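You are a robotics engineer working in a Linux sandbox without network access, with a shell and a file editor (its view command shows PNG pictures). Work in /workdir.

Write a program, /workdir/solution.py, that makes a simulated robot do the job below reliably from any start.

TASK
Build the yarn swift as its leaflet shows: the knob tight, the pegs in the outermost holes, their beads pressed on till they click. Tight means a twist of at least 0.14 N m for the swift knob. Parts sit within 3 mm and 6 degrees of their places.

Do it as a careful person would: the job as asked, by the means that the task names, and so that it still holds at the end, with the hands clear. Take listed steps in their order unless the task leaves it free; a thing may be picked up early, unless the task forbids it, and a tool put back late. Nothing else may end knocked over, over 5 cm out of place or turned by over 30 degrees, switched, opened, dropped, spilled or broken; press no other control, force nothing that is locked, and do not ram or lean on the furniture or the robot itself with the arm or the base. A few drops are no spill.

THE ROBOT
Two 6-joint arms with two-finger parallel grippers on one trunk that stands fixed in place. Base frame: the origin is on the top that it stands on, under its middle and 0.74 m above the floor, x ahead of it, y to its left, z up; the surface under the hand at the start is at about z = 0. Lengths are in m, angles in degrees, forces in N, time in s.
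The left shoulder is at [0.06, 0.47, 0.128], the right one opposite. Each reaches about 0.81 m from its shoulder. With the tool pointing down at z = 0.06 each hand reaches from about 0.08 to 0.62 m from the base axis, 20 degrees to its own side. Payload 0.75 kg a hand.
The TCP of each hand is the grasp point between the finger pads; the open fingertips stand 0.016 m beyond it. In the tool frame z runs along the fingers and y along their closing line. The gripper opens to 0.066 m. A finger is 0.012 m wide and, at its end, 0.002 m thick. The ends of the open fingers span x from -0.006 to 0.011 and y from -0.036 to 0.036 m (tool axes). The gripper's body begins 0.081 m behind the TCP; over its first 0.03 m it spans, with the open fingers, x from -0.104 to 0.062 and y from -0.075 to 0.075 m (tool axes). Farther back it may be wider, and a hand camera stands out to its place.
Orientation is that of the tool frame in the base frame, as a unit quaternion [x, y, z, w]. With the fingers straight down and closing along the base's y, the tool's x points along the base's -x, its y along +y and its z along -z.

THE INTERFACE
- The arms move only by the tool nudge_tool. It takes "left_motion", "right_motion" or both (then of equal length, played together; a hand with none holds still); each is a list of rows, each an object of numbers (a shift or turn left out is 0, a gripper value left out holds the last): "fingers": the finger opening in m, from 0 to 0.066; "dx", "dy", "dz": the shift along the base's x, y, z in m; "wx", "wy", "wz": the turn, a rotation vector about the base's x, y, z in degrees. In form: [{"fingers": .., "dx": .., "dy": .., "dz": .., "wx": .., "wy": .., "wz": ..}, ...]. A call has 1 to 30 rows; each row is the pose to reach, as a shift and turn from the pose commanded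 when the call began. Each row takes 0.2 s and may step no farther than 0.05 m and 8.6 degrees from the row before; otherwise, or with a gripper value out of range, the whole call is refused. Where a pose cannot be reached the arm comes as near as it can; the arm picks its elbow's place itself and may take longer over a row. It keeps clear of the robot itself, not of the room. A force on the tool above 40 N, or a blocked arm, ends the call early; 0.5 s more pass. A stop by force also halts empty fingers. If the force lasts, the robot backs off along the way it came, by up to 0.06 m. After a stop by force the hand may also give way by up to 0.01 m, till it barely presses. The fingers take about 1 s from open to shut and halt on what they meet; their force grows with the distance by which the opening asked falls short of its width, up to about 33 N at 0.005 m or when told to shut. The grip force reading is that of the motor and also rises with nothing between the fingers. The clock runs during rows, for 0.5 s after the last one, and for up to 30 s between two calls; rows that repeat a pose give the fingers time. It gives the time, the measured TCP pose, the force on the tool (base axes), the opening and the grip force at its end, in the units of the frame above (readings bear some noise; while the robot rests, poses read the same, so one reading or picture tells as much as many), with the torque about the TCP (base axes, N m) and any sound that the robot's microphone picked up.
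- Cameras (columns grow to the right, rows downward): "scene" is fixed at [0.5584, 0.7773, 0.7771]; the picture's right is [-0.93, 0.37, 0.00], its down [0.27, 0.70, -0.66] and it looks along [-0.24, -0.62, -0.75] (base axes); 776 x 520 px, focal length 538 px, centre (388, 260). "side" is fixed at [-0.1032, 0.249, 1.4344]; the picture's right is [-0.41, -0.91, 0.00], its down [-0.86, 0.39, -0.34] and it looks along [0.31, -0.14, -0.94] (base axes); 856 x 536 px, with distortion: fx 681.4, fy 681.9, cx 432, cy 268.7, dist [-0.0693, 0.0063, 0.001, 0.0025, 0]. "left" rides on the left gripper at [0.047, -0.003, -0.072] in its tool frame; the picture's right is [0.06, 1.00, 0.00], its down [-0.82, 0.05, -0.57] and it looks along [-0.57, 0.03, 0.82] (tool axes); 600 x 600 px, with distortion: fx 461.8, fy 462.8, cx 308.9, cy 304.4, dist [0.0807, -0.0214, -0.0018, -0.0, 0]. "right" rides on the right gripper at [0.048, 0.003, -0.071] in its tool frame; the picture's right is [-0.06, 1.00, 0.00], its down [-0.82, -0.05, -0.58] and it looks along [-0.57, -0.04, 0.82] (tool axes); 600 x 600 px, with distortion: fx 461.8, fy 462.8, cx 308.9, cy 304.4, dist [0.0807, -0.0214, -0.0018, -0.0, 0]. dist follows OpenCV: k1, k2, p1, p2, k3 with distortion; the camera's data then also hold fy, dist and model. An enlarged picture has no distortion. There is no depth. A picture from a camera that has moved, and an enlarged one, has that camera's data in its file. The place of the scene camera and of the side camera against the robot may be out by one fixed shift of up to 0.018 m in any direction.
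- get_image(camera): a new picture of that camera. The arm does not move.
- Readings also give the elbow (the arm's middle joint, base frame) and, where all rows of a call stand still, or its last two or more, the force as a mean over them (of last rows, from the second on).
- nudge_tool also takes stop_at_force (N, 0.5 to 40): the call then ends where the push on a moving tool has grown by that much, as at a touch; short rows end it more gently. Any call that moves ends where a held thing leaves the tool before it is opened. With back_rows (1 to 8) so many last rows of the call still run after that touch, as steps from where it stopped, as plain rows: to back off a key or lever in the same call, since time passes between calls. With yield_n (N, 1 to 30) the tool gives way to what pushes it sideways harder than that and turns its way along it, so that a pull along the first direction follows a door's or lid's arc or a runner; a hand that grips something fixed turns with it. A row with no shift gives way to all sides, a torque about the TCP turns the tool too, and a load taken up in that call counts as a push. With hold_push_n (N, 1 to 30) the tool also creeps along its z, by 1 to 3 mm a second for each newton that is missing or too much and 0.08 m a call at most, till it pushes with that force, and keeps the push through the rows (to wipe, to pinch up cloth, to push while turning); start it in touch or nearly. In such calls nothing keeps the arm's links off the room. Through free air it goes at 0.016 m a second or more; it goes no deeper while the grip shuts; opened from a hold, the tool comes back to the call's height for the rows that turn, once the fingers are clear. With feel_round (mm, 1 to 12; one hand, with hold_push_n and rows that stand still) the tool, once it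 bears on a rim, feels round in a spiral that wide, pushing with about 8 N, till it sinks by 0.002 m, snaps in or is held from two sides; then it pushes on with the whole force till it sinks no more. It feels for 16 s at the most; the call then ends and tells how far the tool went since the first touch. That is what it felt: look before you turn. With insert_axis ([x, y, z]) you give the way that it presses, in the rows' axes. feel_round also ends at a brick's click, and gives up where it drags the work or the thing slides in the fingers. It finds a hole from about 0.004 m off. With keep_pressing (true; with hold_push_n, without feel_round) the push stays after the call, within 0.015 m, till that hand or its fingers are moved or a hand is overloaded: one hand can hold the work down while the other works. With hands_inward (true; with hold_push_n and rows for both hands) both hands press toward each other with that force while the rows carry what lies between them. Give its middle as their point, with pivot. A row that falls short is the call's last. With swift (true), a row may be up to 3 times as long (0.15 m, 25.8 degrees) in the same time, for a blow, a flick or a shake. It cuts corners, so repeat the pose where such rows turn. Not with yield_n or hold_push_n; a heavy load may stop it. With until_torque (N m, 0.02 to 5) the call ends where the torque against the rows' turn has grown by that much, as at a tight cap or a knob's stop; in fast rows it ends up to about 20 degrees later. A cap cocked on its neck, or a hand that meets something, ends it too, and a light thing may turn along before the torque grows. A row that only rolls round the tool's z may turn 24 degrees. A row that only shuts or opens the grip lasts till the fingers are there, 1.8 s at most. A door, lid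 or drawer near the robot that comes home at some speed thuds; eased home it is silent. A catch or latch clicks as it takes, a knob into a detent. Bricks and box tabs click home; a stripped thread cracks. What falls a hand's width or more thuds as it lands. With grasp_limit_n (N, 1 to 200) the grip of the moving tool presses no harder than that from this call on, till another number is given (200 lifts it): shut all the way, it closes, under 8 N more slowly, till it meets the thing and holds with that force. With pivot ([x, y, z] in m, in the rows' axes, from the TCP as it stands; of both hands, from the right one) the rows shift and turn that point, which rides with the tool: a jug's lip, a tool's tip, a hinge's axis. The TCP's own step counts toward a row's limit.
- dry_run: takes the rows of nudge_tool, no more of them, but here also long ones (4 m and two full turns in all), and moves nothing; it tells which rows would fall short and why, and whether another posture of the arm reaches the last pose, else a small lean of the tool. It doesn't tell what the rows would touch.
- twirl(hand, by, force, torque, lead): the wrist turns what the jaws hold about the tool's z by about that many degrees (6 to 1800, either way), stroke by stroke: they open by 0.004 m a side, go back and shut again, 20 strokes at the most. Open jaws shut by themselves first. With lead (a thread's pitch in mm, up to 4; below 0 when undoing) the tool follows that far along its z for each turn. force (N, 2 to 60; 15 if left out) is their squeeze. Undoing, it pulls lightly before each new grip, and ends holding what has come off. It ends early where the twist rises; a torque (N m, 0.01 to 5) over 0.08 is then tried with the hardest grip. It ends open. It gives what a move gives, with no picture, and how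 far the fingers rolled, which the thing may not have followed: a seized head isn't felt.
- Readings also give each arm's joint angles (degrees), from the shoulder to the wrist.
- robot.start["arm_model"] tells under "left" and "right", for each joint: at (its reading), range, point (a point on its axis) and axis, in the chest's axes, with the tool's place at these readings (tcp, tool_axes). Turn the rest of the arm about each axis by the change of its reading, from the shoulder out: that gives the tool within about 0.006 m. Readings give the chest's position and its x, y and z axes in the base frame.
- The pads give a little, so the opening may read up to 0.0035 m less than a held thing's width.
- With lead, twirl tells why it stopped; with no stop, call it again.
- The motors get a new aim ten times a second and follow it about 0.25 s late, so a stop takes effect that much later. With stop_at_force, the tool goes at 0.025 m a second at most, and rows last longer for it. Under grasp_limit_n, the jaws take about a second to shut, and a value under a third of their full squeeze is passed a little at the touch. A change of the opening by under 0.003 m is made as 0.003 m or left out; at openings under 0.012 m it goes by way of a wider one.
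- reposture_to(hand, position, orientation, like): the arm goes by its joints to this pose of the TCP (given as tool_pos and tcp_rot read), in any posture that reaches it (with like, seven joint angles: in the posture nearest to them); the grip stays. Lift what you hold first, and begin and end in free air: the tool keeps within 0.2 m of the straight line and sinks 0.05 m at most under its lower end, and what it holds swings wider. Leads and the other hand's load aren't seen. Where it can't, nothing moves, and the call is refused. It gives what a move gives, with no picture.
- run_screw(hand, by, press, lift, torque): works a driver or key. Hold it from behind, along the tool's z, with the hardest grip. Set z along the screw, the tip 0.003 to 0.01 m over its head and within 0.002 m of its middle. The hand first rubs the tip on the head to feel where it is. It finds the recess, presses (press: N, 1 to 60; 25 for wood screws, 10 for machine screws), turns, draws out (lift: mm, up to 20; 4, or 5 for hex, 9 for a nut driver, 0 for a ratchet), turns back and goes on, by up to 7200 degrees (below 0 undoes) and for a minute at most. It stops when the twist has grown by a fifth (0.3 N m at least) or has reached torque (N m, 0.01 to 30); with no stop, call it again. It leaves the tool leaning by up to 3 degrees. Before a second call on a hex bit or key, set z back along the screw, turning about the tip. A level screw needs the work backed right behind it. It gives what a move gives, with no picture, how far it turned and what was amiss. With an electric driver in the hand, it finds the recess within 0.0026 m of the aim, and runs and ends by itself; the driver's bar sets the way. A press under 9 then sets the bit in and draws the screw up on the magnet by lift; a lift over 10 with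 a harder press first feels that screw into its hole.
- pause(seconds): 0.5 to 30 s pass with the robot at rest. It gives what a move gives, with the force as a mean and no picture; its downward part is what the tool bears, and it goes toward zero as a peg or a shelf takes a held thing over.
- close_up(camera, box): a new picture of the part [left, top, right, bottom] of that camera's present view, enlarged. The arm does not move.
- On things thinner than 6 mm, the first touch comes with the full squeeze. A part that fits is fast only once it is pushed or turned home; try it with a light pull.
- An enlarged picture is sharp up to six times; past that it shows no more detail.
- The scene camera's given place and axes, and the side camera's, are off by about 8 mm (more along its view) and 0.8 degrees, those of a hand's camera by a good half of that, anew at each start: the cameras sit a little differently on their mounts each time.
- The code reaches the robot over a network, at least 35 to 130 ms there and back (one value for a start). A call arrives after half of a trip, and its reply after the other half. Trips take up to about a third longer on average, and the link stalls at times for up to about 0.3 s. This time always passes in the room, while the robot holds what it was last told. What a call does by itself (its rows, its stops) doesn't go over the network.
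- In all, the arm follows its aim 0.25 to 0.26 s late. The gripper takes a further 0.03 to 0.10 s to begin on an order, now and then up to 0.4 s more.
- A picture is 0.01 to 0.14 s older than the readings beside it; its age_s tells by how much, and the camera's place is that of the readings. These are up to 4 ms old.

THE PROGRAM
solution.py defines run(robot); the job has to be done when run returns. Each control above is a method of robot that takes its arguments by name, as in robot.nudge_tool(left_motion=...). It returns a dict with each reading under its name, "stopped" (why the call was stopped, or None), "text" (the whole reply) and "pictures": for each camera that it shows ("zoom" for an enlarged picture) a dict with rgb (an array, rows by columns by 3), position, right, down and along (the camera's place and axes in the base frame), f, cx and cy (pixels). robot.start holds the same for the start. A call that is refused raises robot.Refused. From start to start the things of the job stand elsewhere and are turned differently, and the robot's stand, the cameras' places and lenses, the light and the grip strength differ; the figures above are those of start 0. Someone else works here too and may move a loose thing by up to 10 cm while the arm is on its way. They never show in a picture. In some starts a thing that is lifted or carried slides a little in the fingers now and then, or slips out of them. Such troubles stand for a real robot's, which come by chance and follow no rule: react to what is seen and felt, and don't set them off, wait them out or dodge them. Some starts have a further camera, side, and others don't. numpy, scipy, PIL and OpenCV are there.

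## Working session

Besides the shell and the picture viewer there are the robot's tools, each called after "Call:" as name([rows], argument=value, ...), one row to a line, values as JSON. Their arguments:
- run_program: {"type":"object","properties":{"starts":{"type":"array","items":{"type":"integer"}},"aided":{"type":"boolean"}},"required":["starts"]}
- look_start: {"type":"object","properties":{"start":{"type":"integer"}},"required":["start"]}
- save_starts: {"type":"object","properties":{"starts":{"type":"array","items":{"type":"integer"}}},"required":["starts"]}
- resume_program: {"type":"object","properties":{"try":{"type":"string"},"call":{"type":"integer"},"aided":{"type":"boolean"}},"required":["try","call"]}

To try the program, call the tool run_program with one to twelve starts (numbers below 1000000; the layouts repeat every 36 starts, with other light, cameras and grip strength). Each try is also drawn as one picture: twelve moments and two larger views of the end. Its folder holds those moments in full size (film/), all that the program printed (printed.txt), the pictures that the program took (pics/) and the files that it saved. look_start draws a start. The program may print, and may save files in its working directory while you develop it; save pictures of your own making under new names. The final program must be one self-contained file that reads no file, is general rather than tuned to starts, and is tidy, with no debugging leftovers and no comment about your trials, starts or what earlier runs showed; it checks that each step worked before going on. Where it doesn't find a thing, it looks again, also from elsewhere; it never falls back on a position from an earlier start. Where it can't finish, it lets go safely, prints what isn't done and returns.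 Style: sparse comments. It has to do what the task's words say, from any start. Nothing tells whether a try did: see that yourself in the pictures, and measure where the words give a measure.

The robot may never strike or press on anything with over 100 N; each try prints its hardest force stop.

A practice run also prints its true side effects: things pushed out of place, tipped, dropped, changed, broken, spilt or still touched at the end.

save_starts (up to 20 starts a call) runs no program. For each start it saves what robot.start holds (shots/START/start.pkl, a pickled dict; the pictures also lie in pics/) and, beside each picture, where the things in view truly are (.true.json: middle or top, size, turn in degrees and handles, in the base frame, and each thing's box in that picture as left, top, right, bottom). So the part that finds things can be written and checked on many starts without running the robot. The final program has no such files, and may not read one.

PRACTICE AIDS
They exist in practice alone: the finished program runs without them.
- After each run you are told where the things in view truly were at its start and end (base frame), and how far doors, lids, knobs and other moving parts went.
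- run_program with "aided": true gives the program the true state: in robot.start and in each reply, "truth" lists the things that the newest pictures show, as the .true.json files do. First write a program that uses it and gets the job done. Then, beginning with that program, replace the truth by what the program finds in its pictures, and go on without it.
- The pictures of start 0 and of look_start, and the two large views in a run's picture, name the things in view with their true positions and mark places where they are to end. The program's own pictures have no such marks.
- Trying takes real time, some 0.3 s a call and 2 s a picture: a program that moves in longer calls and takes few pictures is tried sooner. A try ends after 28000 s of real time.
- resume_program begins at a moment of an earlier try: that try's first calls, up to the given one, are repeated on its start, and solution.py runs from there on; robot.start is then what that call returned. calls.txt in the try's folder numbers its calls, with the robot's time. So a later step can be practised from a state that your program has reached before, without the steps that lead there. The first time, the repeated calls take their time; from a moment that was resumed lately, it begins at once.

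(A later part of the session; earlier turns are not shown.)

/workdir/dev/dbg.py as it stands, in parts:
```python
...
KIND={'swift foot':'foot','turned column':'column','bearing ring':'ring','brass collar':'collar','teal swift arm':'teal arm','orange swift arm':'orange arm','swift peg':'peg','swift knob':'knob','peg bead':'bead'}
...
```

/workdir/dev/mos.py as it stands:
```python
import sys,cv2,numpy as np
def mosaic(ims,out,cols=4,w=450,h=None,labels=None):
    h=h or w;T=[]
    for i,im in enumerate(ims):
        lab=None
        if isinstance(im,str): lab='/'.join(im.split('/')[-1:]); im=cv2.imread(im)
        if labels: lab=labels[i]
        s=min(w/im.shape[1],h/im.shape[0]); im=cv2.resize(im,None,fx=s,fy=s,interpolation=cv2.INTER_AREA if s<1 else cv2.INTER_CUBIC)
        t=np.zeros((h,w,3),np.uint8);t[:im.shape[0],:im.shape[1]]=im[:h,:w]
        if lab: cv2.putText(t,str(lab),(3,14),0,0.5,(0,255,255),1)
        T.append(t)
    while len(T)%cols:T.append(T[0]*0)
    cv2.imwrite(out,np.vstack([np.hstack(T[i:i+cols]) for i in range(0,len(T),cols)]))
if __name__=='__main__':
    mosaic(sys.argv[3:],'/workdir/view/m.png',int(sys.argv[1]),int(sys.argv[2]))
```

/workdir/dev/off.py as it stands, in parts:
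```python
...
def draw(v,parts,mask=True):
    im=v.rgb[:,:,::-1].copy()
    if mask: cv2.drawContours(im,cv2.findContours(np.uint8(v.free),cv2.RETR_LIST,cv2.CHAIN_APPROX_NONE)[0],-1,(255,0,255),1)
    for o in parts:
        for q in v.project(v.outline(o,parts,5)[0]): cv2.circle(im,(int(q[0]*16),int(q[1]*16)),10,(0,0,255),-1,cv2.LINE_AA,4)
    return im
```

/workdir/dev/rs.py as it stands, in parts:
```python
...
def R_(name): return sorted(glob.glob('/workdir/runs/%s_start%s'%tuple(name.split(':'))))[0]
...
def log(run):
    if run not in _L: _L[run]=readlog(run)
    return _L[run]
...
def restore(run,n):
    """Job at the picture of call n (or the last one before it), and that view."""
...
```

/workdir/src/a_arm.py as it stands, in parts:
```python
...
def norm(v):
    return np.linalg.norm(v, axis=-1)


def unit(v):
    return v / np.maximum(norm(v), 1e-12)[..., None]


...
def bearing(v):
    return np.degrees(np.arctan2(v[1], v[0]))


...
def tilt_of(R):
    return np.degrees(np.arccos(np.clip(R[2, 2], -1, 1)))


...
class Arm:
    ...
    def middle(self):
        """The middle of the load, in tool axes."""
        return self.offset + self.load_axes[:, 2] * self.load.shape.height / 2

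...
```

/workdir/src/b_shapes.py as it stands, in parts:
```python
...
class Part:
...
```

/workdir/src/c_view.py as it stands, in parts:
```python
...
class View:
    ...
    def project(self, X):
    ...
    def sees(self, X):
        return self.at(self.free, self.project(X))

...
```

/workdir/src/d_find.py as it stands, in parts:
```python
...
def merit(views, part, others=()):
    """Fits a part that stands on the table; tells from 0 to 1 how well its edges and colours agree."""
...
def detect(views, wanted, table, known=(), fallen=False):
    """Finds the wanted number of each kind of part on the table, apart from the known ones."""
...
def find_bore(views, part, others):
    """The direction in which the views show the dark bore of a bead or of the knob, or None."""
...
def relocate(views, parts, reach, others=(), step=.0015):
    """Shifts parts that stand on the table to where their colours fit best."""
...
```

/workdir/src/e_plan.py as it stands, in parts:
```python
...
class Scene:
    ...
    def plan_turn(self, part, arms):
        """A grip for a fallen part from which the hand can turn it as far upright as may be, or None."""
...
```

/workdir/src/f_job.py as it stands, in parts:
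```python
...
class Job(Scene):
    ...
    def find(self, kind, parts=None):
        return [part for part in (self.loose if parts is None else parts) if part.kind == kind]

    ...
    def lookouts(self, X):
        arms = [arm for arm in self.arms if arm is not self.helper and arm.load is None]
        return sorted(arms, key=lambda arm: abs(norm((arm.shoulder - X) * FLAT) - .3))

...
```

```bash
cd /workdir && sed -n 421,790p src/f_job.py; cat dev/dbg.py; cat dev/rs.py; cat dev/build.py
```

```text
                trace('down', bead, miss=tip.local(bead.p))
                if tip.local(bead.p)[2] < .005 and abs(arm.offset[2] - depth) < .0013:
                    return tip
            arm.move(X + .026 * UP - R @ arm.offset, R, .007)
            tip = self.tip(end, self.sight(arm))
            bead.unsure = abs(arm.offset[2] - depth) > .0013
        bead.unsure |= bead.tries > 1
        raise Failed('the bead would not go on')

    def lower(self, arm, X, R, tries):
        """Slides the engaged load down to X, working it free where it catches."""
        caught = 0
        while arm.point(arm.offset)[2] > X[2] + .0025 and caught < tries // 2:
            P = arm.point(arm.offset)
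            z = max(X[2] - .003, P[2] - (.035 if P[2] < SPINDLE_STEP - .004 else .016))
            arm.move(X * FLAT + z * UP - R @ arm.offset, R, .008)
            P = arm.point(arm.offset)
            trace('lower', arm.load, arm=arm, miss=P - X)
            if P[2] < max(z + .005, X[2] + .0025):
                continue
            caught += 1
            arm.relax()
            if arm.load.kind == 'orange arm' and caught % 2 == 0:
                arm.press(.006)
                for angle in 3, -6, 9, -6:
                    arm.roll(angle, 2)
            else:
                arm.rub(arm.offset, X * FLAT + P[2] * UP, 4)

    def shows(self, view, part):
        """Whether the view shows a part of the swift in its place; a bead may lean aside with its peg."""
        guess, others = copy(part), [other for other in self.loose + self.swift if other is not part]
        lean, is_bead = 1.5 * (part.kind == 'peg'), part.kind == 'bead'
        if is_bead:
            relocate([view], [guess], .008, others, .001)
        met = fit([view], [guess], [.001, .001, .001, lean, lean, part.is_bar], others, reaches=(10, 7, 4, 2.5, 2))
        trace('seated', guess, met=met, d=guess.p - part.p)
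        if met < part.shape.plain or abs(guess.p - part.p)[2] > (.007 if is_bead else .0035):
            return False
        if is_bead:
            part.p = guess.p + (guess.p - view.p) * (part.p - guess.p)[2] / (guess.p - view.p)[2]
        return True

    def leave(self, arm, place, rise):
        """Lets go of the load, and counts it as mounted if it is then seen in its place."""
        part = arm.load
        arm.relax()
        self.release(arm, rise)
        part.p, part.R = place.p, place.R
        self.loose.remove(part)
        self.swift.append(part)
        view = self.look(arm)
        self.track(view, .006, 6)
        if not self.shows(view, part):
            self.unmount(part)
            raise Failed(f'the {part.kind} is not in its place')

    def unmount(self, part):
        self.swift.remove(part)
        self.loose.append(part)
        self.beads = {end: bead for end, bead in self.beads.items() if bead is not part}
        part.lost = True

    def bar_yaws(self, bar):
        """Directions in which to lay a bar on the spindle."""
        if bar.kind == 'orange arm':
            return self.cross_yaw() + np.array([90, 270])
        high, second = self.obstacles(without=self.swift), self.find('orange arm')[0].balls()
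        high = high[abs(high[:, 2] - .09) < .01 + high[:, 3]]

        def room(balls, yaw):
            half = SWEEP * heading(yaw)
            return max((segment_distance(balls[:, :3] * FLAT, self.foot.p - half, self.foot.p + half) - balls[:, 3]).min() - .014, .001)

        best = min(range(0, 180, 5), key=lambda yaw: 1 / min(room(high, yaw), room(high, yaw + 90)) + 1 / room(second, yaw))
        return best + np.array([0, 180])

    def stack(self, kind):
        """Puts a part over the spindle."""
        part = self.find(kind)[0]
        arm = self.pick(part, lambda: self.plan_mount(part, self.foot.p, self.obstacles(without=[part])))
        arm.rise(.02)
        R = self.upright(arm)
        turns = self.bar_yaws(part) - bearing(R @ arm.load_axes[:, 0]) if part.is_bar else ANY_TURN
        yaw = 0

        def seat():
            return Part(kind, self.foot.p + SEATS[kind] * UP, rot_z(self.cross_yaw() + 90 if kind == 'orange arm' else yaw))

        placing = self.placing(arm, self.foot.p + SPINDLE_TOP * UP, arm.offset, R, opening_for(part), self.obstacles(arm, self.swift),
                               turns, (0, .022, SEATS[kind] - SPINDLE_TOP), -160 * (kind == 'knob'))
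        if placing is NOWHERE:
            raise Failed(f'no room to mount the {kind}')
        self.travel(arm, arm.solve(placing.p + .022 * UP, placing.R))
        yaw = bearing(placing.R @ arm.load_axes[:, 0])
        depth = SPINDLE_TOP - SEATS[kind] - Bar.height / 2 * (kind == 'orange arm')
        place = self.insert(arm, seat, depth, LET_GO.get(kind, 0), 8)
        if kind == 'knob':
            self.start_thread(arm)
            place.p = place.p + .006 * UP
        self.leave(arm, place, max(.135 - arm.pose()[0][2], 0) + .025)

    def start_thread(self, arm):
        """Gives the knob its first turn, and tries it with a light pull."""
        arm.press(.004)
        if arm.roll(162 - arm.command[5], 14, until_torque=.12):
            raise Failed('the knob is cocked')
        arm.relax()
        height = arm.pose()[0][2]
        arm.press(-.007)
        trace('pull', arm.load, arm=arm, rose=arm.pose()[0] - height * UP)
        if arm.pose()[0][2] > height + .0035:
            raise Failed('the knob has not taken the thread')

    def screw(self):
        """Turns the knob home, stroke by stroke."""
        knob = self.find('knob', self.swift)[0]
        arm = min(self.arms, key=lambda arm: norm(arm.pose()[0] - knob.p) if norm(arm.pose()[0] - knob.p) < .1
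                  else norm(arm.shoulder - knob.p))
        offset, idle = UP * (knob.hold.height + knob.hold.bite), []
        q = arm.solve(knob.p + offset + .02 * UP, tool_axes(bearing(knob.p - arm.shoulder)))
        self.travel(arm, np.r_[q[:5], -160], .05)
        for _ in range(12):
            view = self.look(arm)
            if self.track(view, .009, 6) < .5:
                raise Failed('the swift is not where it was')
            met = fit([view], [knob], [0, 0, .001, 0, 0, 0])
            trace('knob', knob, met=met, arm=arm)
            R = align(arm.pose()[1][:, 2], -UP) @ arm.pose()[1]
            arm.move(knob.p + offset, R)
            arm.settle(offset, knob.p, .0006, .002)
            if abs(arm.grip(0) - knob.hold.width) > .005:
                raise Failed('the knob was not gripped')
            stopped = arm.roll(162 - arm.command[5], 14, until_torque=.12)
            trace('stroke', knob, arm=arm, stopped=stopped)
            if stopped:
                break
            idle.append(arm.read('wrist_torque')[2])
            knob.p = knob.p - .001 * UP
            arm.grip(.05)
            arm.roll(-160 - arm.command[5])
        else:
            raise Failed('the knob does not get tight')
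        twist = 0
        for _ in range(6):
            if twist < .2:
                arm.roll(2, 1)
                twist = arm.read('wrist_torque')[2] - np.median(idle or [.15])
                trace('tight', knob, arm=arm)
        arm.relax()
        arm.grip(.05)
        arm.rise(.04)
        knob.p = self.foot.p + SEATS['knob'] * UP
        view = self.look(arm)
        self.track(view, .012, 12)
        if twist < .2 or not self.shows(view, knob):
            raise Failed('the knob is not tight')

    def straddle(self, angle):
        """The pose of a hand over the arm of the cross that points that way."""
        return self.hub() + GRIP_ON_ARM * heading(angle) + .012 * UP, tool_axes(angle + 180)

    def steady(self, helper, ends):
        """Turns one of these ends of the cross to the other hand and holds it there; returns that end."""
        wanted = bearing(self.other(helper).shoulder - helper.shoulder)
        self.track(self.look_at(helper, self.hub(), 0, -10, .26), .009, 45)
        while True:
            def remaining(end):
                return ((wanted - self.cross_yaw() - 90 * end) * helper.side + 35) % 360 - 35

            end = min(ends, key=remaining)
            later = max(int((remaining(end) - 10) // 90), 0)
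            grasped = 90 * (end + 2 + later * helper.side)
            p, R = self.straddle(self.cross_yaw() + grasped)
            self.travel(helper, helper.solve(p + .04 * UP, R), .044)
            self.track(self.look(helper), 0, 6)
            start = self.cross_yaw() + grasped
            angle = wrap(wanted + 180 - start)
            helper.move(*self.straddle(start))
            arc = [helper.solve(*self.straddle(a)) for a in start + np.linspace(0, angle, 20)]
            helper.follow([[helper.joints(), *arc]], .008)
            self.spin(self.cross(), angle)
            if not later:
                break
            helper.rise(.04)
        self.helper = helper
        if abs(helper.grip(0) - Bar.width) > .004:
            raise Failed('the cross was not gripped')
        # Lifting this arm takes up the play, so that the far end does not give way.
        tipped = self.find('teal arm', self.swift)[0].R[:, 2] @ heading(wanted)
        height = helper.pose()[0][2] + (GRIP_ON_ARM + .028) * (np.radians(PLAY) - tipped)
        for lift in np.arange(.003, .0091, .0015):
            if helper.pose()[0][2] < height - .0005:
                helper.press(-lift, 2)
        helper.relax()
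        trace('lifted', arm=helper, short=height * UP - helper.pose()[0] * UP, tipped=np.degrees(tipped))
        self.track(self.look(helper), 0, 6)
        return end

    def let_go_of_cross(self):
        helper = self.helper
        try:
            self.park(self.other(helper))
        finally:
            self.helper = None
            helper.relax()
            helper.grip(.044)
            helper.rise(.045)

    def hole(self, end):
        bar = self.find('orange arm' if end % 2 else 'teal arm', self.swift)[0]
        outward = np.sign(bar.R[:, 0] @ heading(self.cross_yaw() + 90 * end))
        return Part('peg', bar.world(np.array([outward * Bar.HOLES[-1], 0, .0048])), bar.R)

    def tip(self, end, view=None):
        """The place of a bead on that peg, which leans as the view shows."""
        peg = copy(self.pegs[end])
        if view:
            others = [part for part in self.loose + self.swift if part is not self.pegs[end]]
            met = fit([view], [peg], [.0004, .0004, .0006, 1.5, 1.5, 0], others, reaches=(14, 10, 7, 4, 2.5, 2))
            trace('peg', peg, met=met)
        return Part('bead', peg.world((peg.shape.height - PIN) * UP), peg.R)

    def bring_over(self, arm, place, depth):
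        rim = [part for part in self.swift if part.is_bar or norm((part.p - place.p) * FLAT) < .02]
        placing = self.placing(arm, place.world(depth * UP), arm.offset, self.upright(arm, place.R[:, 2]), opening_for(place),
                               self.obstacles(arm, rim), rises=(0, .028, -depth))
        if placing is NOWHERE:
            raise Failed(f'no room to mount the {place.kind}')
        self.travel(arm, arm.solve(placing.p + .028 * UP, placing.R))

    def fetch(self, kind):
        """Takes the nearest part of a kind that can be taken, and waits with it out of the way."""
        def plan(part):
            return self.plan_mount(part, self.foot.p, self.obstacles(without=[part]))

        for arm in self.arms:
            if arm.load:
                self.park(arm)
                return arm, arm.load
        parts = sorted(self.find(kind), key=lambda part: (part.tries, norm(part.p - self.foot.p)))
        part = next((part for part in parts if plan(part)), parts[0])
        part.tries += 1
        arm = self.pick(part, lambda: plan(part))
        arm.rise(.025, .008)
        self.park(arm)
        return arm, part

    def set_peg(self):
        arm, peg = self.fetch('peg')
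        end = self.steady(self.other(arm), set(range(4)) - set(self.pegs))
        self.bring_over(arm, self.hole(end), .011)
        self.leave(arm, self.insert(arm, lambda: self.hole(end), .011, 0, 3), .06)
        self.pegs[end] = peg
        self.let_go_of_cross()

    def set_bead(self):
        waiting = set(self.beads) - self.clicked
        if waiting:
            arm = self.builders(self.beads[min(waiting)], self.foot.p)[0]
            end = self.steady(self.other(arm), waiting)
        else:
            arm, bead = self.fetch('bead')
            end = self.steady(self.other(arm), set(self.pegs) - set(self.beads))
            self.bring_over(arm, self.tip(end), PIN)
            self.link.sounds = ''
            self.leave(arm, self.perch(arm, end), .03)
            self.beads[end] = bead
        self.click(arm, end)
        self.let_go_of_cross()

    def click(self, arm, end):
        """Presses a bead home with the fingertips, while the other hand weighs on the cross."""
        bead, tips = self.beads[end], np.array([.002, 0, .016 + Bead.height])
        R = align(arm.pose()[1][:, 2], -UP) @ arm.pose()[1]
        if norm(arm.pose()[0] - bead.p) > .08:
            R = self.placing(arm, bead.p, tips, R, OPEN, self.obstacles(arm, [bead])).R
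            self.travel(arm, arm.solve(bead.p + .012 * UP - R @ tips, R))
            self.track(self.look(arm), .006, 6)
        arm.move(bead.p + .006 * UP - R @ tips, R, fingers=.008)
        arm.settle(tips, bead.p + .005 * UP, .001, .002)
        self.helper.press(.004)
        for depth in np.arange(.009, .034, .004):
            if 'snap' in self.link.sounds or arm.point(tips)[2] < bead.p[2] - .016:
                break
            arm.press(depth)
            trace('press', bead, arm=arm, miss=arm.point(tips) - bead.p, heard=self.link.sounds.strip(), Fh=self.helper.read('wrist_force'))
        arm.move(bead.p + .012 * UP - R @ tips, R, .007)
        self.helper.relax()
        arm.grip(.04)
        view = self.look(arm)
        self.track(view, .006, 6)
        bead.p = self.tip(end).p
        if not self.shows(view, bead):
            self.unmount(bead)
            raise Failed('the bead has come off')
        if 'snap' not in self.link.sounds:
            raise Failed('the bead did not click')
        self.clicked.add(end)

    def recover(self):
        """Brings the hands clear, finds the swift and what was lost, and sets down what is held, apart from a peg."""
        for arm in sorted(self.arms, key=lambda arm: arm is self.helper):
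            p = arm.pose()[0]
            arm.carry()
            arm.relax()
            if arm is self.helper:
                self.let_go_of_cross()
                continue
            if arm.load in self.swift or not arm.holds():
                if arm.load in self.loose:
                    arm.load.lost = True
                arm.load = None
                arm.grip(min(arm.gap() + .014, OPEN))
            over_spindle = norm((p - self.foot.p) * FLAT) < .04
            arm.rise(max(.17 * over_spindle - p[2], .04 * (p[2] < .22)))
        self.find_swift()
        for arm in self.arms:
            if arm.load:
                self.check_load(self.look(arm))
                if arm.load.kind != 'peg':
                    self.put_down(arm)
        for part in [part for part in self.loose if part.lost]:
            part.unsure = part.kind in ('bead', 'knob')
            self.search(part)

    def find_swift(self):
        arm = min(self.arms, key=lambda arm: (arm.load is not None, norm(arm.shoulder - self.foot.p)))
        if self.other(arm).load:
            self.park(self.other(arm))
        if self.track(self.look_at(arm, self.hub(), 0, -10, .3), .02, 90) < .5:
            was = self.foot.p
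            self.search(self.foot)
            for part in self.swift[1:]:
                part.p = part.p + self.foot.p - was
            self.track(self.look_at(arm, self.hub(), 0, -10, .3), .009, 90)

    def attempt(self, step, *arguments):
        for tries in range(6):
            try:
                if tries:
                    self.recover()
                return step(*arguments)
            except Failed as failure:
                trace('FAILED ' + str(failure)[:150])
                reason = failure
        raise reason

    def build(self):
        self.survey()
        self.attempt(self.make_room)
        for kind in SEATS:
            self.attempt(self.stack, kind)
        for step in [self.screw] + [self.set_peg] * 4 + [self.set_bead] * 4:
            self.attempt(step)
        for arm in self.arms:
            self.park(arm)


def run(robot):
    Job(robot).build()


# ---------------- debug tail ----------------
import pickle, time, traceback, sys
np.set_printoptions(precision=4, suppress=True, linewidth=200)
LOG, TR = [], []
KIND={'swift foot':'foot','turned column':'column','bearing ring':'ring','brass collar':'collar','teal swift arm':'teal arm','orange swift arm':'orange arm','swift peg':'peg','swift knob':'knob','peg bead':'bead'}
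def _strip(r):
    d = {k: v for k, v in r.items() if k not in ('pictures', 'text')}
    d['pictures'] = {c: {k: v for k, v in p.items() if k != 'rgb'} for c, p in r.get('pictures', {}).items()}
    return d
JOB = [None]
_init = Job.__init__
def _i(s, r):
    _init(s, r); JOB[0] = s
Job.__init__ = _i
def _state(j):
    a = lambda x: None if x is None else np.array(x)
    P = j.swift + j.loose; ix = lambda p: P.index(p) if p in P else None
    return dict(parts=[(p.kind, a(p.p), a(p.R)) for p in P], nswift=len(j.swift), pegs={k: ix(v) for k, v in j.pegs.items()}, beads={k: ix(v) for k, v in j.beads.items()},
                helper=j.helper and j.helper.name, arms={m.name: (a(m.errors), a(m.command), ix(m.load), a(m.offset), a(m.load_axes), a(m.table_colour), m.mount) for m in j.arms})
class Spy:
    def __init__(s, robot):
        s.r = robot; s.start = robot.start; s.Refused = robot.Refused; s.truth = robot.start.get('truth'); s.n = 0; s.clock = 0
        LOG.append(('start', {}, _strip(robot.start), ''))
    def __getattr__(s, name):
        def f(**kw):
            fr = sys._getframe(1); st = []
            while fr and len(st) < 12:
                st.append(fr.f_code.co_name); fr = fr.f_back
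            r = getattr(s.r, name)(**kw); s.n += 1; s.clock = r.get('clock', s.clock)
            if 'truth' in r: s.truth = r['truth']
            d = _strip(r); d['n'] = s.n; d['stack'] = st
            if d['pictures'] and JOB[0]: d['state'] = _state(JOB[0])
            if r.get('stopped') or r.get('heard'): TR.append('%d %s %s %s' % (s.n, st[2:6], r.get('heard') or '', (r.get('stopped') or '')[:100]))
            LOG.append((name, kw, d, '')); return r
        return f
def _f(v):
    if isinstance(v, np.ndarray): return str((v * 1000).round(1).tolist()).replace(' ', '')
    if isinstance(v, float): return '%.2f' % v
    return str(v)[:60]
def trace(what, part=None, **k):
    o = ['%d %.0fs %s' % (SPY.n, SPY.clock, what)]
    if part is not None:
        o.append('%s %s' % (part.kind, _f(part.p)))
        T = [t for t in SPY.truth or [] if KIND.get(t['name']) == part.kind]
        if T and what in ('confirm', 'gripped', 'load', 'seated', 'found', 'knob', 'track', 'peg'):
            c = part.world(UP * (part.shape.height / 2)); t = min(T, key=lambda t: norm(t['centre'] - c))
            o.append('err%s tilt%d/%.1f' % (_f(c - t['centre']), t['tilt'], tilt_of(part.R)))
    a = k.pop('arm', None)
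    if a:
        o.append('%s g%.1f F%s' % (a.name[0], a.read('finger_gap') * 1000, str(a.read('wrist_force')).replace(' ', '')))
        if what in ('stroke', 'tight'): o.append('T%.2f q6 %.1f %s' % (a.read('wrist_torque')[2], a.joints()[5], _f(a.pose()[0])))
        if what in ('gripped', 'load'): o.append('off' + _f(a.offset))
    if 'plan' in k: p = k.pop('plan'); o.append('cost%.1f pitch%.0f' % (p.cost, 180 - tilt_of(p.R)))
    if 'cross' in k:
        c = k.pop('cross')
        if c:
            t = [t for t in SPY.truth or [] if KIND.get(t['name']) == 'teal arm']
            o.append('yaw%.1f tilt%.1f' % (bearing(c[0].R[:, 0]), tilt_of(c[0].R)) + (' (%d,%d)' % (t[0]['yaw'], t[0]['tilt']) if t else ''))
    if 'view' in k:
        v, j = k.pop('view'), k.pop('job'); c = copy(part); oth = [p for p in j.loose + j.swift if p is not part]
        m = fit([v], [c], [.0005, .0005, .002, 0, 0, 0], oth); o.append('met%.2f d%s match%.2f' % (m, _f(c.p - part.p), v.match(c, np.zeros((1, 3)), oth)[0]))
    TR.append(' '.join(o + ['%s=%s' % (n, _f(v)) for n, v in k.items()]))
_run = run
def run(robot):
    global SPY
    SPY = Spy(robot); t = time.process_time()
    try: _run(SPY)
    except Exception:
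        e = traceback.format_exc(); TR.append(e); print(' '.join(l.split()[-1] for l in e.split('\n') if ', line' in l), e.strip().split('\n')[-1][:200])
    finally:
        j = JOB[0]; pickle.dump(LOG, open('log.pkl', 'wb')); open('trace.txt', 'w').write('\n'.join(TR) + '\n')
        if j and j.table: pickle.dump((j.table.__dict__, j.fixed, _state(j)), open('end.pkl', 'wb'))
        print('cpu %.0f s, %d calls, %d mounted' % (time.process_time() - t, SPY.n, len(j.swift) if j else 0), [' '.join(l.split()[:1] + l.split()[3:])[:48] for l in TR if 'FAILED' in l][:8])
from off import *
import off
off.trace=lambda *a,**k:None
def R_(name): return sorted(glob.glob('/workdir/runs/%s_start%s'%tuple(name.split(':'))))[0]
_L={}
def log(run):
    if run not in _L: _L[run]=readlog(run)
    return _L[run]
def setstate(J,st):
    P=[Part(*p) for p in st['parts']];J.swift,J.loose=P[:st['nswift']],P[st['nswift']:];J.foot=P[0] if P else None
    J.pegs={k:P[i] for k,i in st['pegs'].items()};J.beads={k:P[i] for k,i in st['beads'].items()}
    for a in J.arms:
        a.errors,a.command,l,a.offset,a.load_axes,a.table_colour,a.mount=st['arms'][a.name];a.load=None if l is None else P[l]
        if st['helper']==a.name:J.helper=a
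def restore(run,n):
    """Job at the picture of call n (or the last one before it), and that view."""
    L=log(run)
    class Rb: start=L[0][2]
    J=Job(Rb);e=[l for l in L[1:n+1] if l[2]['pictures']][-1];d=e[2]
    J.link.readings=[l[2] for l in L[:d['n']+1] if 'left_tool_pos' in l[2]][-1];setstate(J,d['state'])
    if os.path.exists(run+'/end.pkl'):
        t,J.fixed,_=pickle.load(open(run+'/end.pkl','rb'));J.table=Table.__new__(Table);J.table.__dict__=t
    J.link.call=lambda name,**k:{'pictures':{k['camera']:picture(d)}}
    v=J.look([a for a in J.arms if a.name==e[1]['camera']][0]);v.truth=d.get('truth');v.n=d['n'];return J,v
if __name__=='__main__':
    ims=[];lab=[];size=450;raw=False
    for a in sys.argv[1:]:
        if ':' in a: run=R_(a)
        elif a=='raw': raw=True
        elif a[0]=='s': size=int(a[1:])
        else:
            J,v=restore(run,int(a));ims.append(v.rgb[:,:,::-1] if raw else draw(v,J.swift+J.loose));lab.append('%s %d %s'%(run[-11:],v.n,v.arm.name))
    mosaic(ims,'/workdir/view/m.png',min(len(ims),1800//size),size,size,lab)
import glob,sys,re
s=''.join(open(f).read().rstrip('\n')+'\n\n' for f in sorted(glob.glob('/workdir/src/*.py'))).rstrip('\n')+'\n'
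s=re.sub(r'\n\n+(?=(class|def|@lru_cache|[A-Z_]+ = ))',lambda m:m.group(0) if m.group(0).count('\n')<=3 else '\n\n\n',s)
if 'final' in sys.argv: s=''.join(l for l in s.splitlines(True) if not l.strip().startswith('trace('))
else: s+=open('/workdir/dev/dbg.py').read()+''.join(open(f).read() for f in sys.argv[1:])
open('/workdir/solution.py','w').write(s);compile(s,'s','exec');print(len(s.splitlines()),'lines')
```

```bash
cd /workdir && cat dev/off.py dev/bt.py; ls runs | tail -20; grep -n "FAILED\|found\|left the" runs/035_start13/trace.txt | head -20; grep -n "FAILED\|found\|left the" runs/035_start5/trace.txt | head -30
```

```text
import sys,glob,pickle,time,os
sys.path.insert(0,'/workdir/dev')
for f in sorted(glob.glob('/workdir/src/*.py')): exec(compile(open(f).read(),f,'exec'))
from mos import mosaic
np.set_printoptions(precision=4,suppress=True,linewidth=200)
KIND={'swift foot':'foot','turned column':'column','bearing ring':'ring','brass collar':'collar','teal swift arm':'teal arm','orange swift arm':'orange arm','swift peg':'peg','swift knob':'knob','peg bead':'bead'}
def true_parts(T): return [Part(KIND[t['name']],[*t['centre'][:2],t['foot_top_z'][0]],rot_z(t['yaw'])) for t in T if t['name'] in KIND]
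def readlog(run):
    LOG=pickle.load(open(run+'/log.pkl','rb'));fs=sorted((f for f in glob.glob(run+'/pics/*.png') if not f.split('/')[-1].startswith('000_')),key=lambda f:int(f.split('/')[-1].split('_')[0]))
    L=[l for l in LOG[1:] if l[2]['pictures']];fs=fs[len(fs)-len(L):]
    for l,f in zip(L,fs): l[2]['file']=f
    return LOG
def picture(d):
    pic=dict(list(d['pictures'].values())[0]);pic['rgb']=cv2.imread(d['file'])[:,:,::-1].copy();return pic
def views(run):
    LOG=readlog(run)
    class Rb: start=LOG[0][2]
    link=Link(Rb);arms={n:Arm(link,n) for n in('left','right')};V=[];T={}
    for name,kw,d,tag in LOG[1:]:
        if 'left_tool_pos' in d: link.readings=d
        if d['pictures']:
            v=View(arms[kw['camera']],picture(d));v.tag=tag;v.n=d['n'];v.truth=d.get('truth');V.append(v)
            for t in d.get('truth',[]): T.setdefault((t['name'],tuple(t['centre'])),t)
    return list(arms.values()),V,list(T.values())
def draw(v,parts,mask=True):
    im=v.rgb[:,:,::-1].copy()
    if mask: cv2.drawContours(im,cv2.findContours(np.uint8(v.free),cv2.RETR_LIST,cv2.CHAIN_APPROX_NONE)[0],-1,(255,0,255),1)
    for o in parts:
        for q in v.project(v.outline(o,parts,5)[0]): cv2.circle(im,(int(q[0]*16),int(q[1]*16)),10,(0,0,255),-1,cv2.LINE_AA,4)
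    return im
import sys,re,glob,json
for name in sys.argv[1:]:
    f=glob.glob('/workdir/runs/%s_start%s/trace.txt'%tuple(name.split(':')))[0];o='';on=False;last=None
    for l in open(f):
        g=lambda p:(re.search(p,l) or [0,''])[1]
        n=l.split()[0] if l.strip() else ''
        if ' load bead' in l and json.loads(g(r'bead (\[.*?\])'))[2]>150: o+='\n%s bead%s t%s'%(n,g(r'err(\[.*?\])'),g(r'tilt(\d+)'));on=True
        elif not on: continue
        elif ' peg peg' in l: o+=' peg%s t%s'%(g(r'err(\[.*?\])'),g(r'tilt(\S+)'))
        elif ' aim bead' in l: o+=' |'
        elif ' peck' in l: o+=' '+g(r'miss=\[(.*?)\]')
        elif ' in bead' in l or ' out bead' in l: o+=' '+l.split()[2].upper()+g(r' x=(\S+)')
        elif ' down bead' in l: o+=' down'+g(r'miss=(\S+)')
        elif ' seated bead' in l: o+=' seated%s'%g(r'met=(\S+)')
        elif ' press bead' in l: o+=' P%s%s'%(g(r'F\[.*?,.*?,(.*?)\]'),g(r'heard=(\w*)'))
        elif 'FAILED' in l: o+=' '+l.strip()[-30:]
    print(name,o)
032_start23
032_start3
033_start1
034_start1
034_start10
034_start3
035_start0
035_start12
035_start13
035_start14
035_start16
035_start17
035_start18
035_start4
035_start5
035_start6
035_start8
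035_start9
036_start0
037_start0
28:110 168s found column [81.3,-289.7,0.0] err[3.3,4.3,0.0] tilt0/0.0 score=0.73
42:126 190s FAILED the swift is not where it was
46:145 217s found column [280.6,-404.5,0.0] err[3.6,1.5,0.0] tilt0/0.0 score=0.77
50:153 ['run', 'follow', 'drive', 'travel']  stopped in row 6 (right hand): the held thing left the tool; the commanded pose is now the measured 
51:153 228s FAILED the right arm was stopped: stopped in row 6 (right hand): the held thing left the tool; the commanded pose is now the measured one
54:192 277s FAILED the column was not found
57:230 328s FAILED the column was not found
60:268 378s FAILED the column was not found
63:306 429s FAILED the column was not found
84:    raise Failed(f'the {part.kind} was not found')
85:<run_path>.Failed: the column was not found
94:216 ['run', 'follow', 'drive', 'travel']  stopped in row 5 (right hand): the held thing left the tool; the commanded pose is now the measured 
95:216 312s FAILED the right arm was stopped: stopped in row 5 (right hand): the held thing left the tool; the commanded pose is now the measured one
98:232 333s found collar [343.2,-181.7,0.0] err[4.2,2.3,-0.5] tilt0/0.0 score=0.81
244:556 803s FAILED the bead did not click
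260:595 848s FAILED the bead has come off
410:869 1174s FAILED the bead would not go on
500:992 1306s FAILED the bead would not go on
583:1114 1438s FAILED the bead would not go on
658:1229 1562s FAILED the bead would not go on
682:1282 1622s FAILED the bead is not in its place
685:1297 1643s found bead [437.3,136.0,0.0] err[2.3,3.0,0.0] tilt103/0.0 score=0.99
760:1391 1745s FAILED the bead would not go on
```

```bash
cd /workdir/dev && cat > f1.py <<'EOF'
from rs import *
import rs
run=R_('035:13');L=log(run)
ns=[l[2]['n'] for l in L[1:] if l[2]['pictures'] and 153<l[2]['n']<=192];print(ns)
V=[]
for n in ns:
    J,v=restore(run,n);V.append(v)
print([t for t in V[-1].truth if 'column' in t['name']] or [t for v in V for t in v.truth if 'column' in t['name']][:1])
part=J.find('column')[0];known=[o for o in J.loose+J.swift if o is not part]
for k in range(2,len(V)+1):
    t=time.time()
    f=detect(V[1:k],{'column':1},J.table,known,True)
    print(k,[(x.middle(),round(tilt_of(x.R)),round(bearing(x.R[:,2])),round(x.score,2)) for x in f],round(time.time()-t,1))
    if k>4:break
part.p,part.R=f[0].p,f[0].R
pl=J.plan_turn(part,J.lookouts(part.p));print(pl.cost,pl.arm.name,pl.p,180-tilt_of(pl.R))
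mosaic([draw(v,f) for v in V[:4]],'/workdir/view/m.png',4,450,450,[str(v.n) for v in V[:4]])
EOF
OMP_NUM_THREADS=1 python3 f1.py
```

```text
[162, 164, 166, 168, 170, 172, 174, 176, 178, 180, 184, 186, 188, 190, 192]
[{'name': 'turned column', 'centre': [0.442, -0.403, 0.019], 'size': [0.04, 0.038, 0.05], 'yaw': -96.0, 'tilt': 90, 'foot_top_z': [-0.008, 0.046]}]
2 [] 0.6
3 [(array([ 0.4468, -0.4018,  0.02  ]), 90, 174, np.float64(0.73))] 1.3
4 [(array([ 0.4467, -0.4016,  0.02  ]), 90, 174, np.float64(0.72))] 2.1
5 [(array([ 0.4467, -0.4016,  0.02  ]), 90, 174, np.float64(0.66))] 3.0
7.808636731212124 right [ 0.4571 -0.4028  0.0283] 40.0
```

```bash
cd /workdir/dev && cat > f2.py <<'EOF'
from rs import *
import rs,off
def tr(what,part=None,**k): print('   ',what,{a:(np.round(b*1000,2) if isinstance(b,np.ndarray) else round(float(b),2)) for a,b in k.items()})
off.trace=tr
ims=[];lab=[]
for name,ns in (('035:5',[1295,1297,1300,1302,1304]),('035:4',range(300,700)),('035:8',range(200,700))):
    run=R_(name);L=log(run)
    for l in L[1:]:
        d=l[2]
        if d['pictures'] and d['n'] in ns and ('confirm' in d['stack'] or d['stack'][2] in('pick','grab') or name=='035:5'):
            J,v=restore(run,d['n'])
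            for t in v.truth or []:
                if KIND.get(t['name']) in('bead','knob') and t['centre'][2]<.03:
                    p=Part(KIND[t['name']],[t['centre'][0]+.003,t['centre'][1]+.002,0])
                    if not v.sees(p.middle()[None])[0] or norm(p.p-v.p)>.3: continue
                    oth=[o for o in J.loose+J.swift if norm(o.p-p.p)>.015]
                    relocate([v],[p],.009,oth);m=merit([v],p,oth)
                    print(name,v.n,p.kind,'tilt',t['tilt'],'merit %.2f dist %.2f'%(m,norm(p.p-v.p)),end='')
                    b=find_bore([v],p,oth)
                    u=v.project(p.middle()).astype(int);im=np.pad(v.rgb[:,:,::-1],((80,80),(80,80),(0,0)))[u[1]:u[1]+160,u[0]:u[0]+160]
                    ims.append(im);lab.append('%s %d t%d'%(name,v.n,t['tilt']))
mosaic(ims[:32],'/workdir/view/m.png',8,200,200,lab[:32])
EOF
OMP_NUM_THREADS=1 python3 f2.py
```

```text
035:4 455 bead tilt 0 merit 0.88 dist 0.15    bore {'score': 0.0, 'way': array([ 0.19, -0.2 ,  0.96])}
035:4 459 bead tilt 0 merit 0.65 dist 0.11    bore {'score': 0.0, 'way': array([ 0.19, -0.2 ,  0.96])}
035:4 505 bead tilt 0 merit 0.97 dist 0.15    bore {'score': 0.0, 'way': array([ 0.19, -0.2 ,  0.96])}
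035:4 510 bead tilt 1 merit 0.53 dist 0.11    bore {'score': 0.0, 'way': array([ 0.19, -0.2 ,  0.96])}
035:4 557 bead tilt 0 merit 0.77 dist 0.15    bore {'score': 0.0, 'way': array([ 0.19, -0.2 ,  0.96])}
035:4 562 bead tilt 0 merit 0.22 dist 0.11    bore {'score': 0.0, 'way': array([ 0.19, -0.2 ,  0.96])}
035:4 611 bead tilt 0 merit 0.95 dist 0.15    bore {'score': 0.0, 'way': array([ 0.19, -0.2 ,  0.96])}
035:4 616 bead tilt 0 merit 0.67 dist 0.11    bore {'score': 0.05, 'way': array([0.08, 0.7 , 0.71])}
035:8 212 knob tilt 0 merit 0.46 dist 0.14    bore {'score': 0.0, 'way': array([0., 0., 1.])}
035:8 216 knob tilt 0 merit 0.24 dist 0.10    bore {'score': 0.0, 'way': array([0., 0., 1.])}
035:8 453 bead tilt 0 merit 1.00 dist 0.14    bore {'score': 0.0, 'way': array([ 0.19, -0.2 ,  0.96])}
035:8 458 bead tilt 0 merit 0.90 dist 0.10    bore {'score': 0.0, 'way': array([ 0.19, -0.2 ,  0.96])}
035:8 503 bead tilt 0 merit 0.98 dist 0.14    bore {'score': 0.0, 'way': array([ 0.19, -0.2 ,  0.96])}
035:8 509 bead tilt 0 merit 0.90 dist 0.10    bore {'score': 0.13, 'way': array([-0.06,  0.64,  0.77])}
035:8 554 bead tilt 0 merit 0.91 dist 0.14    bore {'score': 0.0, 'way': array([ 0.19, -0.2 ,  0.96])}
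035:8 558 bead tilt 0 merit 0.76 dist 0.10    bore {'score': 0.0, 'way': array([ 0.19, -0.2 ,  0.96])}
035:8 603 bead tilt 0 merit 0.82 dist 0.14    bore {'score': 0.0, 'way': array([ 0.19, -0.2 ,  0.96])}
035:8 607 bead tilt 0 merit 0.87 dist 0.10    bore {'score': 0.04, 'way': array([0.66, 0.15, 0.74])}
```

```bash
cd /workdir/dev && sed -n 255,275p ../runs/035_start5/trace.txt | cut -c1-200; sed -n 680,695p ../runs/035_start5/trace.txt | cut -c1-200; cat > f3.py <<'EOF'
from rs import *
run=R_('035:5');L=log(run)
for l in L[1:]:
    d=l[2]
    if d['pictures'] and (590<d['n']<640 or 1280<d['n']<1310):
        print(d['n'],d['stack'][2:5],[(t['centre'],t['tilt']) for t in d.get('truth',[]) if 'bead' in t['name']])
EOF
OMP_NUM_THREADS=1 python3 f3.py
```

```text
589 841s press bead [284.6,142.9,163.6] l g7.5 F[-7.2,10.5,27.7] miss=[3.8,-6.0,-10.8] heard= Fh=[-1.5, -2.5, 13.8]
590 842s press bead [284.6,142.9,163.6] l g7.5 F[-7.5,8.8,29.9] miss=[4.5,-6.7,-12.6] heard= Fh=[-2.9, -3.5, 13.5]
591 843s press bead [284.6,142.9,163.6] l g7.3 F[-0.5,1.4,1.9] miss=[0.9,-1.1,-52.7] heard= Fh=[-0.7, -1.0, 4.2]
595 848s track foot [280.4,-3.0,0.0] err[3.4,2.0,0.0] tilt0/0.0 yaw89.7 tilt0.3 (89,0) met=0.96
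595 848s seated bead [281.4,147.4,166.3] err[-153.7,14.5,166.3] tilt103/0.3 met=0.10 d=[-0.1,0.1,0.1]
595 848s FAILED the bead has come off
605 860s track foot [280.2,-3.3,0.0] err[3.2,1.7,0.0] tilt0/0.0 yaw89.4 tilt0.4 (89,0) met=0.92
607 864s confirm bead [320.7,-320.0,0.0] err[4.7,1.0,0.0] tilt0/0.0 score=0.77
612 870s over bead [320.7,-320.0,0.0] r g47.5 F[1.1,0.6,-0.1] cost0.2 pitch0 miss=[0.3,0.3,0.1]
614 871s load bead [320.0,-319.3,0.7] err[4.0,1.7,0.7] tilt0/0.0 r g25.0 F[-2.4,0.4,-1.0] off[2.8,0.8,18.4] met=0.82
618 878s track foot [280.1,-3.0,0.0] err[3.1,2.0,0.0] tilt0/0.0 yaw89.6 tilt0.3 (89,0) met=0.96
620 881s track foot [280.0,-2.7,0.0] err[3.0,2.3,0.0] tilt0/0.0 yaw89.6 tilt1.0 (89,0) met=0.92
629 890s lifted l g27.5 F[1.6,-2.8,0.8] short=[0.0,0.0,1.4] tipped=-0.01
630 890s track foot [280.1,-3.0,0.0] err[3.1,2.0,0.0] tilt0/0.0 yaw90.1 tilt1.9 (90,2) met=0.76
632 893s load bead [279.1,-153.7,198.3] err[4.5,1.0,0.3] tilt2/2.1 r g25.0 F[-6.1,-7.9,-4.0] off[1.8,0.5,18.5] met=0.82
632 893s track foot [280.2,-3.0,0.0] err[3.2,2.0,0.0] tilt0/0.0 yaw90.1 tilt2.0 (90,2) met=0.88
632 893s peg peg [280.1,-153.1,81.3] err[4.3,2.4,-0.3] tilt2/2.0 met=0.80
634 896s aim bead [279.1,-153.7,198.3] r g25.0 F[-1.8,-2.5,1.1] miss=[-0.3,0.4,5.0] X=[280.6,-156.1,170.2]
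635 897s peck miss=[-0.2,-0.9,0.9]
636 898s peck miss=[0.7,1.0,-2.4]
637 899s peck miss=[0.3,0.2,-6.2]
1282 1622s track foot [280.2,-3.7,0.0] err[3.2,2.3,0.0] tilt0/0.0 yaw-1.1 tilt2.0 (-1,1) met=0.84
1282 1622s seated bead [283.7,149.6,161.5] err[-143.3,159.0,-4.5] tilt1/2.0 met=0.18 d=[0.9,0.2,0.0]
1282 1622s FAILED the bead is not in its place
1292 1634s track foot [280.4,-4.4,0.0] err[3.4,1.6,0.0] tilt0/0.0 yaw-0.8 tilt0.3 (-1,0) met=0.86
1295 1641s confirm bead [282.9,149.3,161.4] err[-144.1,158.7,-4.6] tilt0/2.0 score=0.00
1297 1643s found bead [437.3,136.0,0.0] err[2.3,3.0,0.0] tilt103/0.0 score=0.99
1299 1646s confirm bead [437.1,136.4,0.0] err[2.1,3.4,0.0] tilt103/0.0 score=0.56
1304 1652s over bead [437.1,136.4,0.0] l g48.0 F[5.4,-5.3,-2.0] cost0.3 pitch0 miss=[-0.1,-0.6,-1.9]
1306 1653s load bead [435.6,138.2,3.1] err[0.6,4.2,1.1] tilt91/0.0 l g23.0 F[5.5,-3.4,-0.1] off[4.8,-0.7,14.1] met=0.73
1310 1661s track foot [280.0,-4.0,0.0] err[3.0,2.0,0.0] tilt0/0.0 yaw-0.8 tilt0.3 (-1,0) met=0.80
1312 1664s track foot [279.7,-4.5,0.0] err[2.7,1.5,0.0] tilt0/0.0 yaw-0.9 tilt1.1 (-1,0) met=0.78
1321 1673s lifted r g27.8 F[3.2,4.8,0.0] short=[0.0,0.0,2.7] tipped=0.04
1322 1673s track foot [280.5,-4.6,0.0] err[3.5,1.4,0.0] tilt0/0.0 yaw-0.0 tilt2.4 (0,0) met=0.76
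1324 1676s load bead [282.6,146.9,198.2] err[1.1,2.6,2.2] tilt90/2.9 l g22.7 F[-6.4,8.6,-4.9] off[4.7,-1.1,15.4] met=0.71
1324 1676s track foot [280.7,-4.0,0.0] err[3.7,2.0,0.0] tilt0/0.0 yaw-0.1 tilt0.7 (0,0) met=0.86
1324 1676s peg peg [280.7,146.6,83.8] err[2.6,3.1,-0.7] tilt1/0.7 met=0.86
595 ['click', 'set_bead', 'attempt'] [([0.435, 0.133, 0.012], 103), ([0.237, -0.321, 0.012], 0), ([0.387, -0.408, 0.012], 0), ([0.316, -0.321, 0.012], 0)]
605 ['look_at', 'find_swift', 'recover'] [([0.435, 0.133, 0.012], 103), ([0.237, -0.321, 0.012], 0), ([0.387, -0.408, 0.012], 0), ([0.316, -0.321, 0.012], 0)]
607 ['pick', 'fetch', 'set_bead'] [([0.435, 0.133, 0.012], 103), ([0.237, -0.321, 0.012], 0), ([0.387, -0.408, 0.012], 0), ([0.316, -0.321, 0.012], 0)]
614 ['pick', 'fetch', 'set_bead'] [([0.435, 0.133, 0.012], 103), ([0.237, -0.321, 0.012], 0), ([0.387, -0.408, 0.012], 0), ([0.316, -0.321, 0.012], 0)]
618 ['look_at', 'steady', 'set_bead'] [([0.435, 0.133, 0.012], 103), ([0.237, -0.321, 0.012], 0), ([0.387, -0.408, 0.012], 0), ([0.249, -0.439, 0.294], 1)]
620 ['steady', 'set_bead', 'attempt'] [([0.435, 0.133, 0.012], 103), ([0.237, -0.321, 0.012], 0), ([0.387, -0.408, 0.012], 0), ([0.249, -0.439, 0.294], 1)]
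630 ['steady', 'set_bead', 'attempt'] [([0.435, 0.133, 0.012], 103), ([0.237, -0.321, 0.012], 0), ([0.387, -0.408, 0.012], 0), ([0.249, -0.439, 0.295], 1)]
632 ['sight', 'perch', 'set_bead'] [([0.435, 0.133, 0.012], 103), ([0.237, -0.321, 0.012], 0), ([0.387, -0.408, 0.012], 0), ([0.275, -0.155, 0.21], 2)]
638 ['perch', 'set_bead', 'attempt'] [([0.435, 0.133, 0.012], 103), ([0.237, -0.321, 0.012], 0), ([0.387, -0.408, 0.012], 0), ([0.277, -0.157, 0.176], 2)]
1282 ['leave', 'set_bead', 'attempt'] [([0.435, 0.133, 0.012], 103), ([0.273, -0.153, 0.185], 2), ([0.427, -0.009, 0.178], 1), ([0.188, 0.331, 0.013], 87)]
1292 ['look_at', 'find_swift', 'recover'] [([0.435, 0.133, 0.012], 103), ([0.273, -0.156, 0.179], 0), ([0.427, -0.009, 0.178], 0), ([0.188, 0.331, 0.013], 87)]
1295 ['pick', 'fetch', 'set_bead'] [([0.435, 0.133, 0.012], 103), ([0.273, -0.156, 0.179], 0), ([0.427, -0.009, 0.178], 0), ([0.188, 0.331, 0.013], 87)]
1297 ['look_at', 'search', 'pick'] [([0.435, 0.133, 0.012], 103), ([0.273, -0.156, 0.179], 0), ([0.427, -0.009, 0.178], 0), ([0.188, 0.331, 0.013], 87)]
1299 ['pick', 'fetch', 'set_bead'] [([0.435, 0.133, 0.012], 103), ([0.273, -0.156, 0.179], 0), ([0.427, -0.009, 0.178], 0), ([0.188, 0.331, 0.013], 87)]
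1306 ['pick', 'fetch', 'set_bead'] [([0.435, 0.134, 0.014], 91), ([0.273, -0.156, 0.179], 0), ([0.427, -0.009, 0.178], 0), ([0.188, 0.331, 0.013], 87)]
```

```bash
cd /workdir/dev && cat > f2.py <<'EOF'
from rs import *
import rs,off
def tr(what,part=None,**k): print('   ',what,{a:(np.round(b*1000,2) if isinstance(b,np.ndarray) else round(float(b),2)) for a,b in k.items()})
off.trace=tr
ims=[];lab=[]
run=R_('035:5');L=log(run)
for l in L[1:]:
    d=l[2]
    if d['pictures'] and d['n']>594:
        for t in d.get('truth') or []:
            if KIND.get(t['name']) in('bead',) and t['centre'][2]<.016 and t['tilt']>30:
                J,v=restore(run,d['n'])
                p=Part(KIND[t['name']],[t['centre'][0]+.003,t['centre'][1]+.002,0])
                if not v.sees(p.middle()[None])[0] or norm(p.p-v.p)>.33: continue
                oth=[o for o in J.loose+J.swift if norm(o.p-p.p)>.015]
                relocate([v],[p],.009,oth);m=merit([v],p,oth)
                if m<.2 or len(ims)>31: continue
                print(v.n,p.kind,'tilt',t['tilt'],t['yaw'],'merit %.2f dist %.2f'%(m,norm(p.p-v.p)),unit(v.p-p.p),end='')
                b=find_bore([v],p,oth)
                u=v.project(p.middle()).astype(int);im=np.pad(v.rgb[:,:,::-1],((60,60),(60,60),(0,0)))[u[1]:u[1]+120,u[0]:u[0]+120]
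                ims.append(im);lab.append('%d t%d'%(v.n,t['tilt']))
mosaic(ims[:32],'/workdir/view/m.png',8,200,200,lab[:32])
EOF
OMP_NUM_THREADS=1 python3 f2.py
```

```text
888 bead tilt 87 54.0 merit 0.49 dist 0.15 [-0.327   0.1644  0.9306]    bore {'score': 0.0, 'way': array([ 0.19, -0.2 ,  0.96])}
890 bead tilt 87 54.0 merit 0.45 dist 0.15 [-0.3323  0.0652  0.9409]    bore {'score': 0.0, 'way': array([ 0.19, -0.2 ,  0.96])}
894 bead tilt 85 46.0 merit 0.21 dist 0.10 [-0.4821  0.0744  0.873 ]    bore {'score': 0.05, 'way': array([0.38, 0.19, 0.91])}
1011 bead tilt 87 41.0 merit 0.46 dist 0.14 [-0.3101  0.1155  0.9437]    bore {'score': 0.0, 'way': array([ 0.19, -0.2 ,  0.96])}
1013 bead tilt 87 41.0 merit 0.48 dist 0.15 [-0.3327  0.0593  0.9412]    bore {'score': 0.0, 'way': array([ 0.19, -0.2 ,  0.96])}
1020 bead tilt 87 41.0 merit 0.47 dist 0.10 [-0.4537  0.0938  0.8862]    bore {'score': 0.01, 'way': array([0.37, 0.58, 0.73])}
1133 bead tilt 87 50.0 merit 0.49 dist 0.14 [-0.3271  0.0197  0.9448]    bore {'score': 0.0, 'way': array([ 0.19, -0.2 ,  0.96])}
1135 bead tilt 87 50.0 merit 0.50 dist 0.15 [-0.3271  0.0701  0.9424]    bore {'score': 0.0, 'way': array([ 0.19, -0.2 ,  0.96])}
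1248 bead tilt 87 55.0 merit 0.46 dist 0.14 [-0.3243  0.0121  0.9459]    bore {'score': 0.0, 'way': array([ 0.19, -0.2 ,  0.96])}
1250 bead tilt 87 55.0 merit 0.48 dist 0.15 [-0.3269  0.0603  0.9431]    bore {'score': 0.0, 'way': array([ 0.19, -0.2 ,  0.96])}
1254 bead tilt 85 49.0 merit 0.41 dist 0.10 [-0.4803  0.0913  0.8723]    bore {'score': 0.01, 'way': array([0.49, 0.18, 0.86])}
1299 bead tilt 103 -66.0 merit 0.56 dist 0.14 [-0.183   0.2733  0.9444]    bore {'score': 0.0, 'way': array([ 0.19, -0.2 ,  0.96])}
1306 bead tilt 91 -60.0 merit 0.41 dist 0.10 [-0.2592  0.3855  0.8855]    bore {'score': 0.0, 'way': array([ 0.19, -0.2 ,  0.96])}
```

View /workdir/view/m.png

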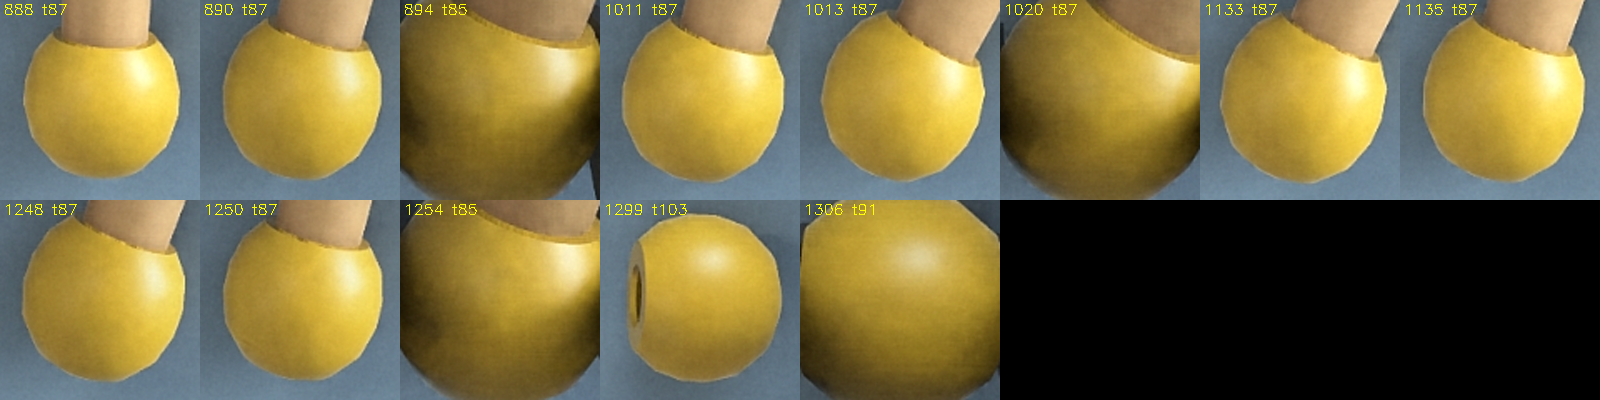

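```bash
cd /workdir && python3 dev/build.py
```

```text
2101 lines
```

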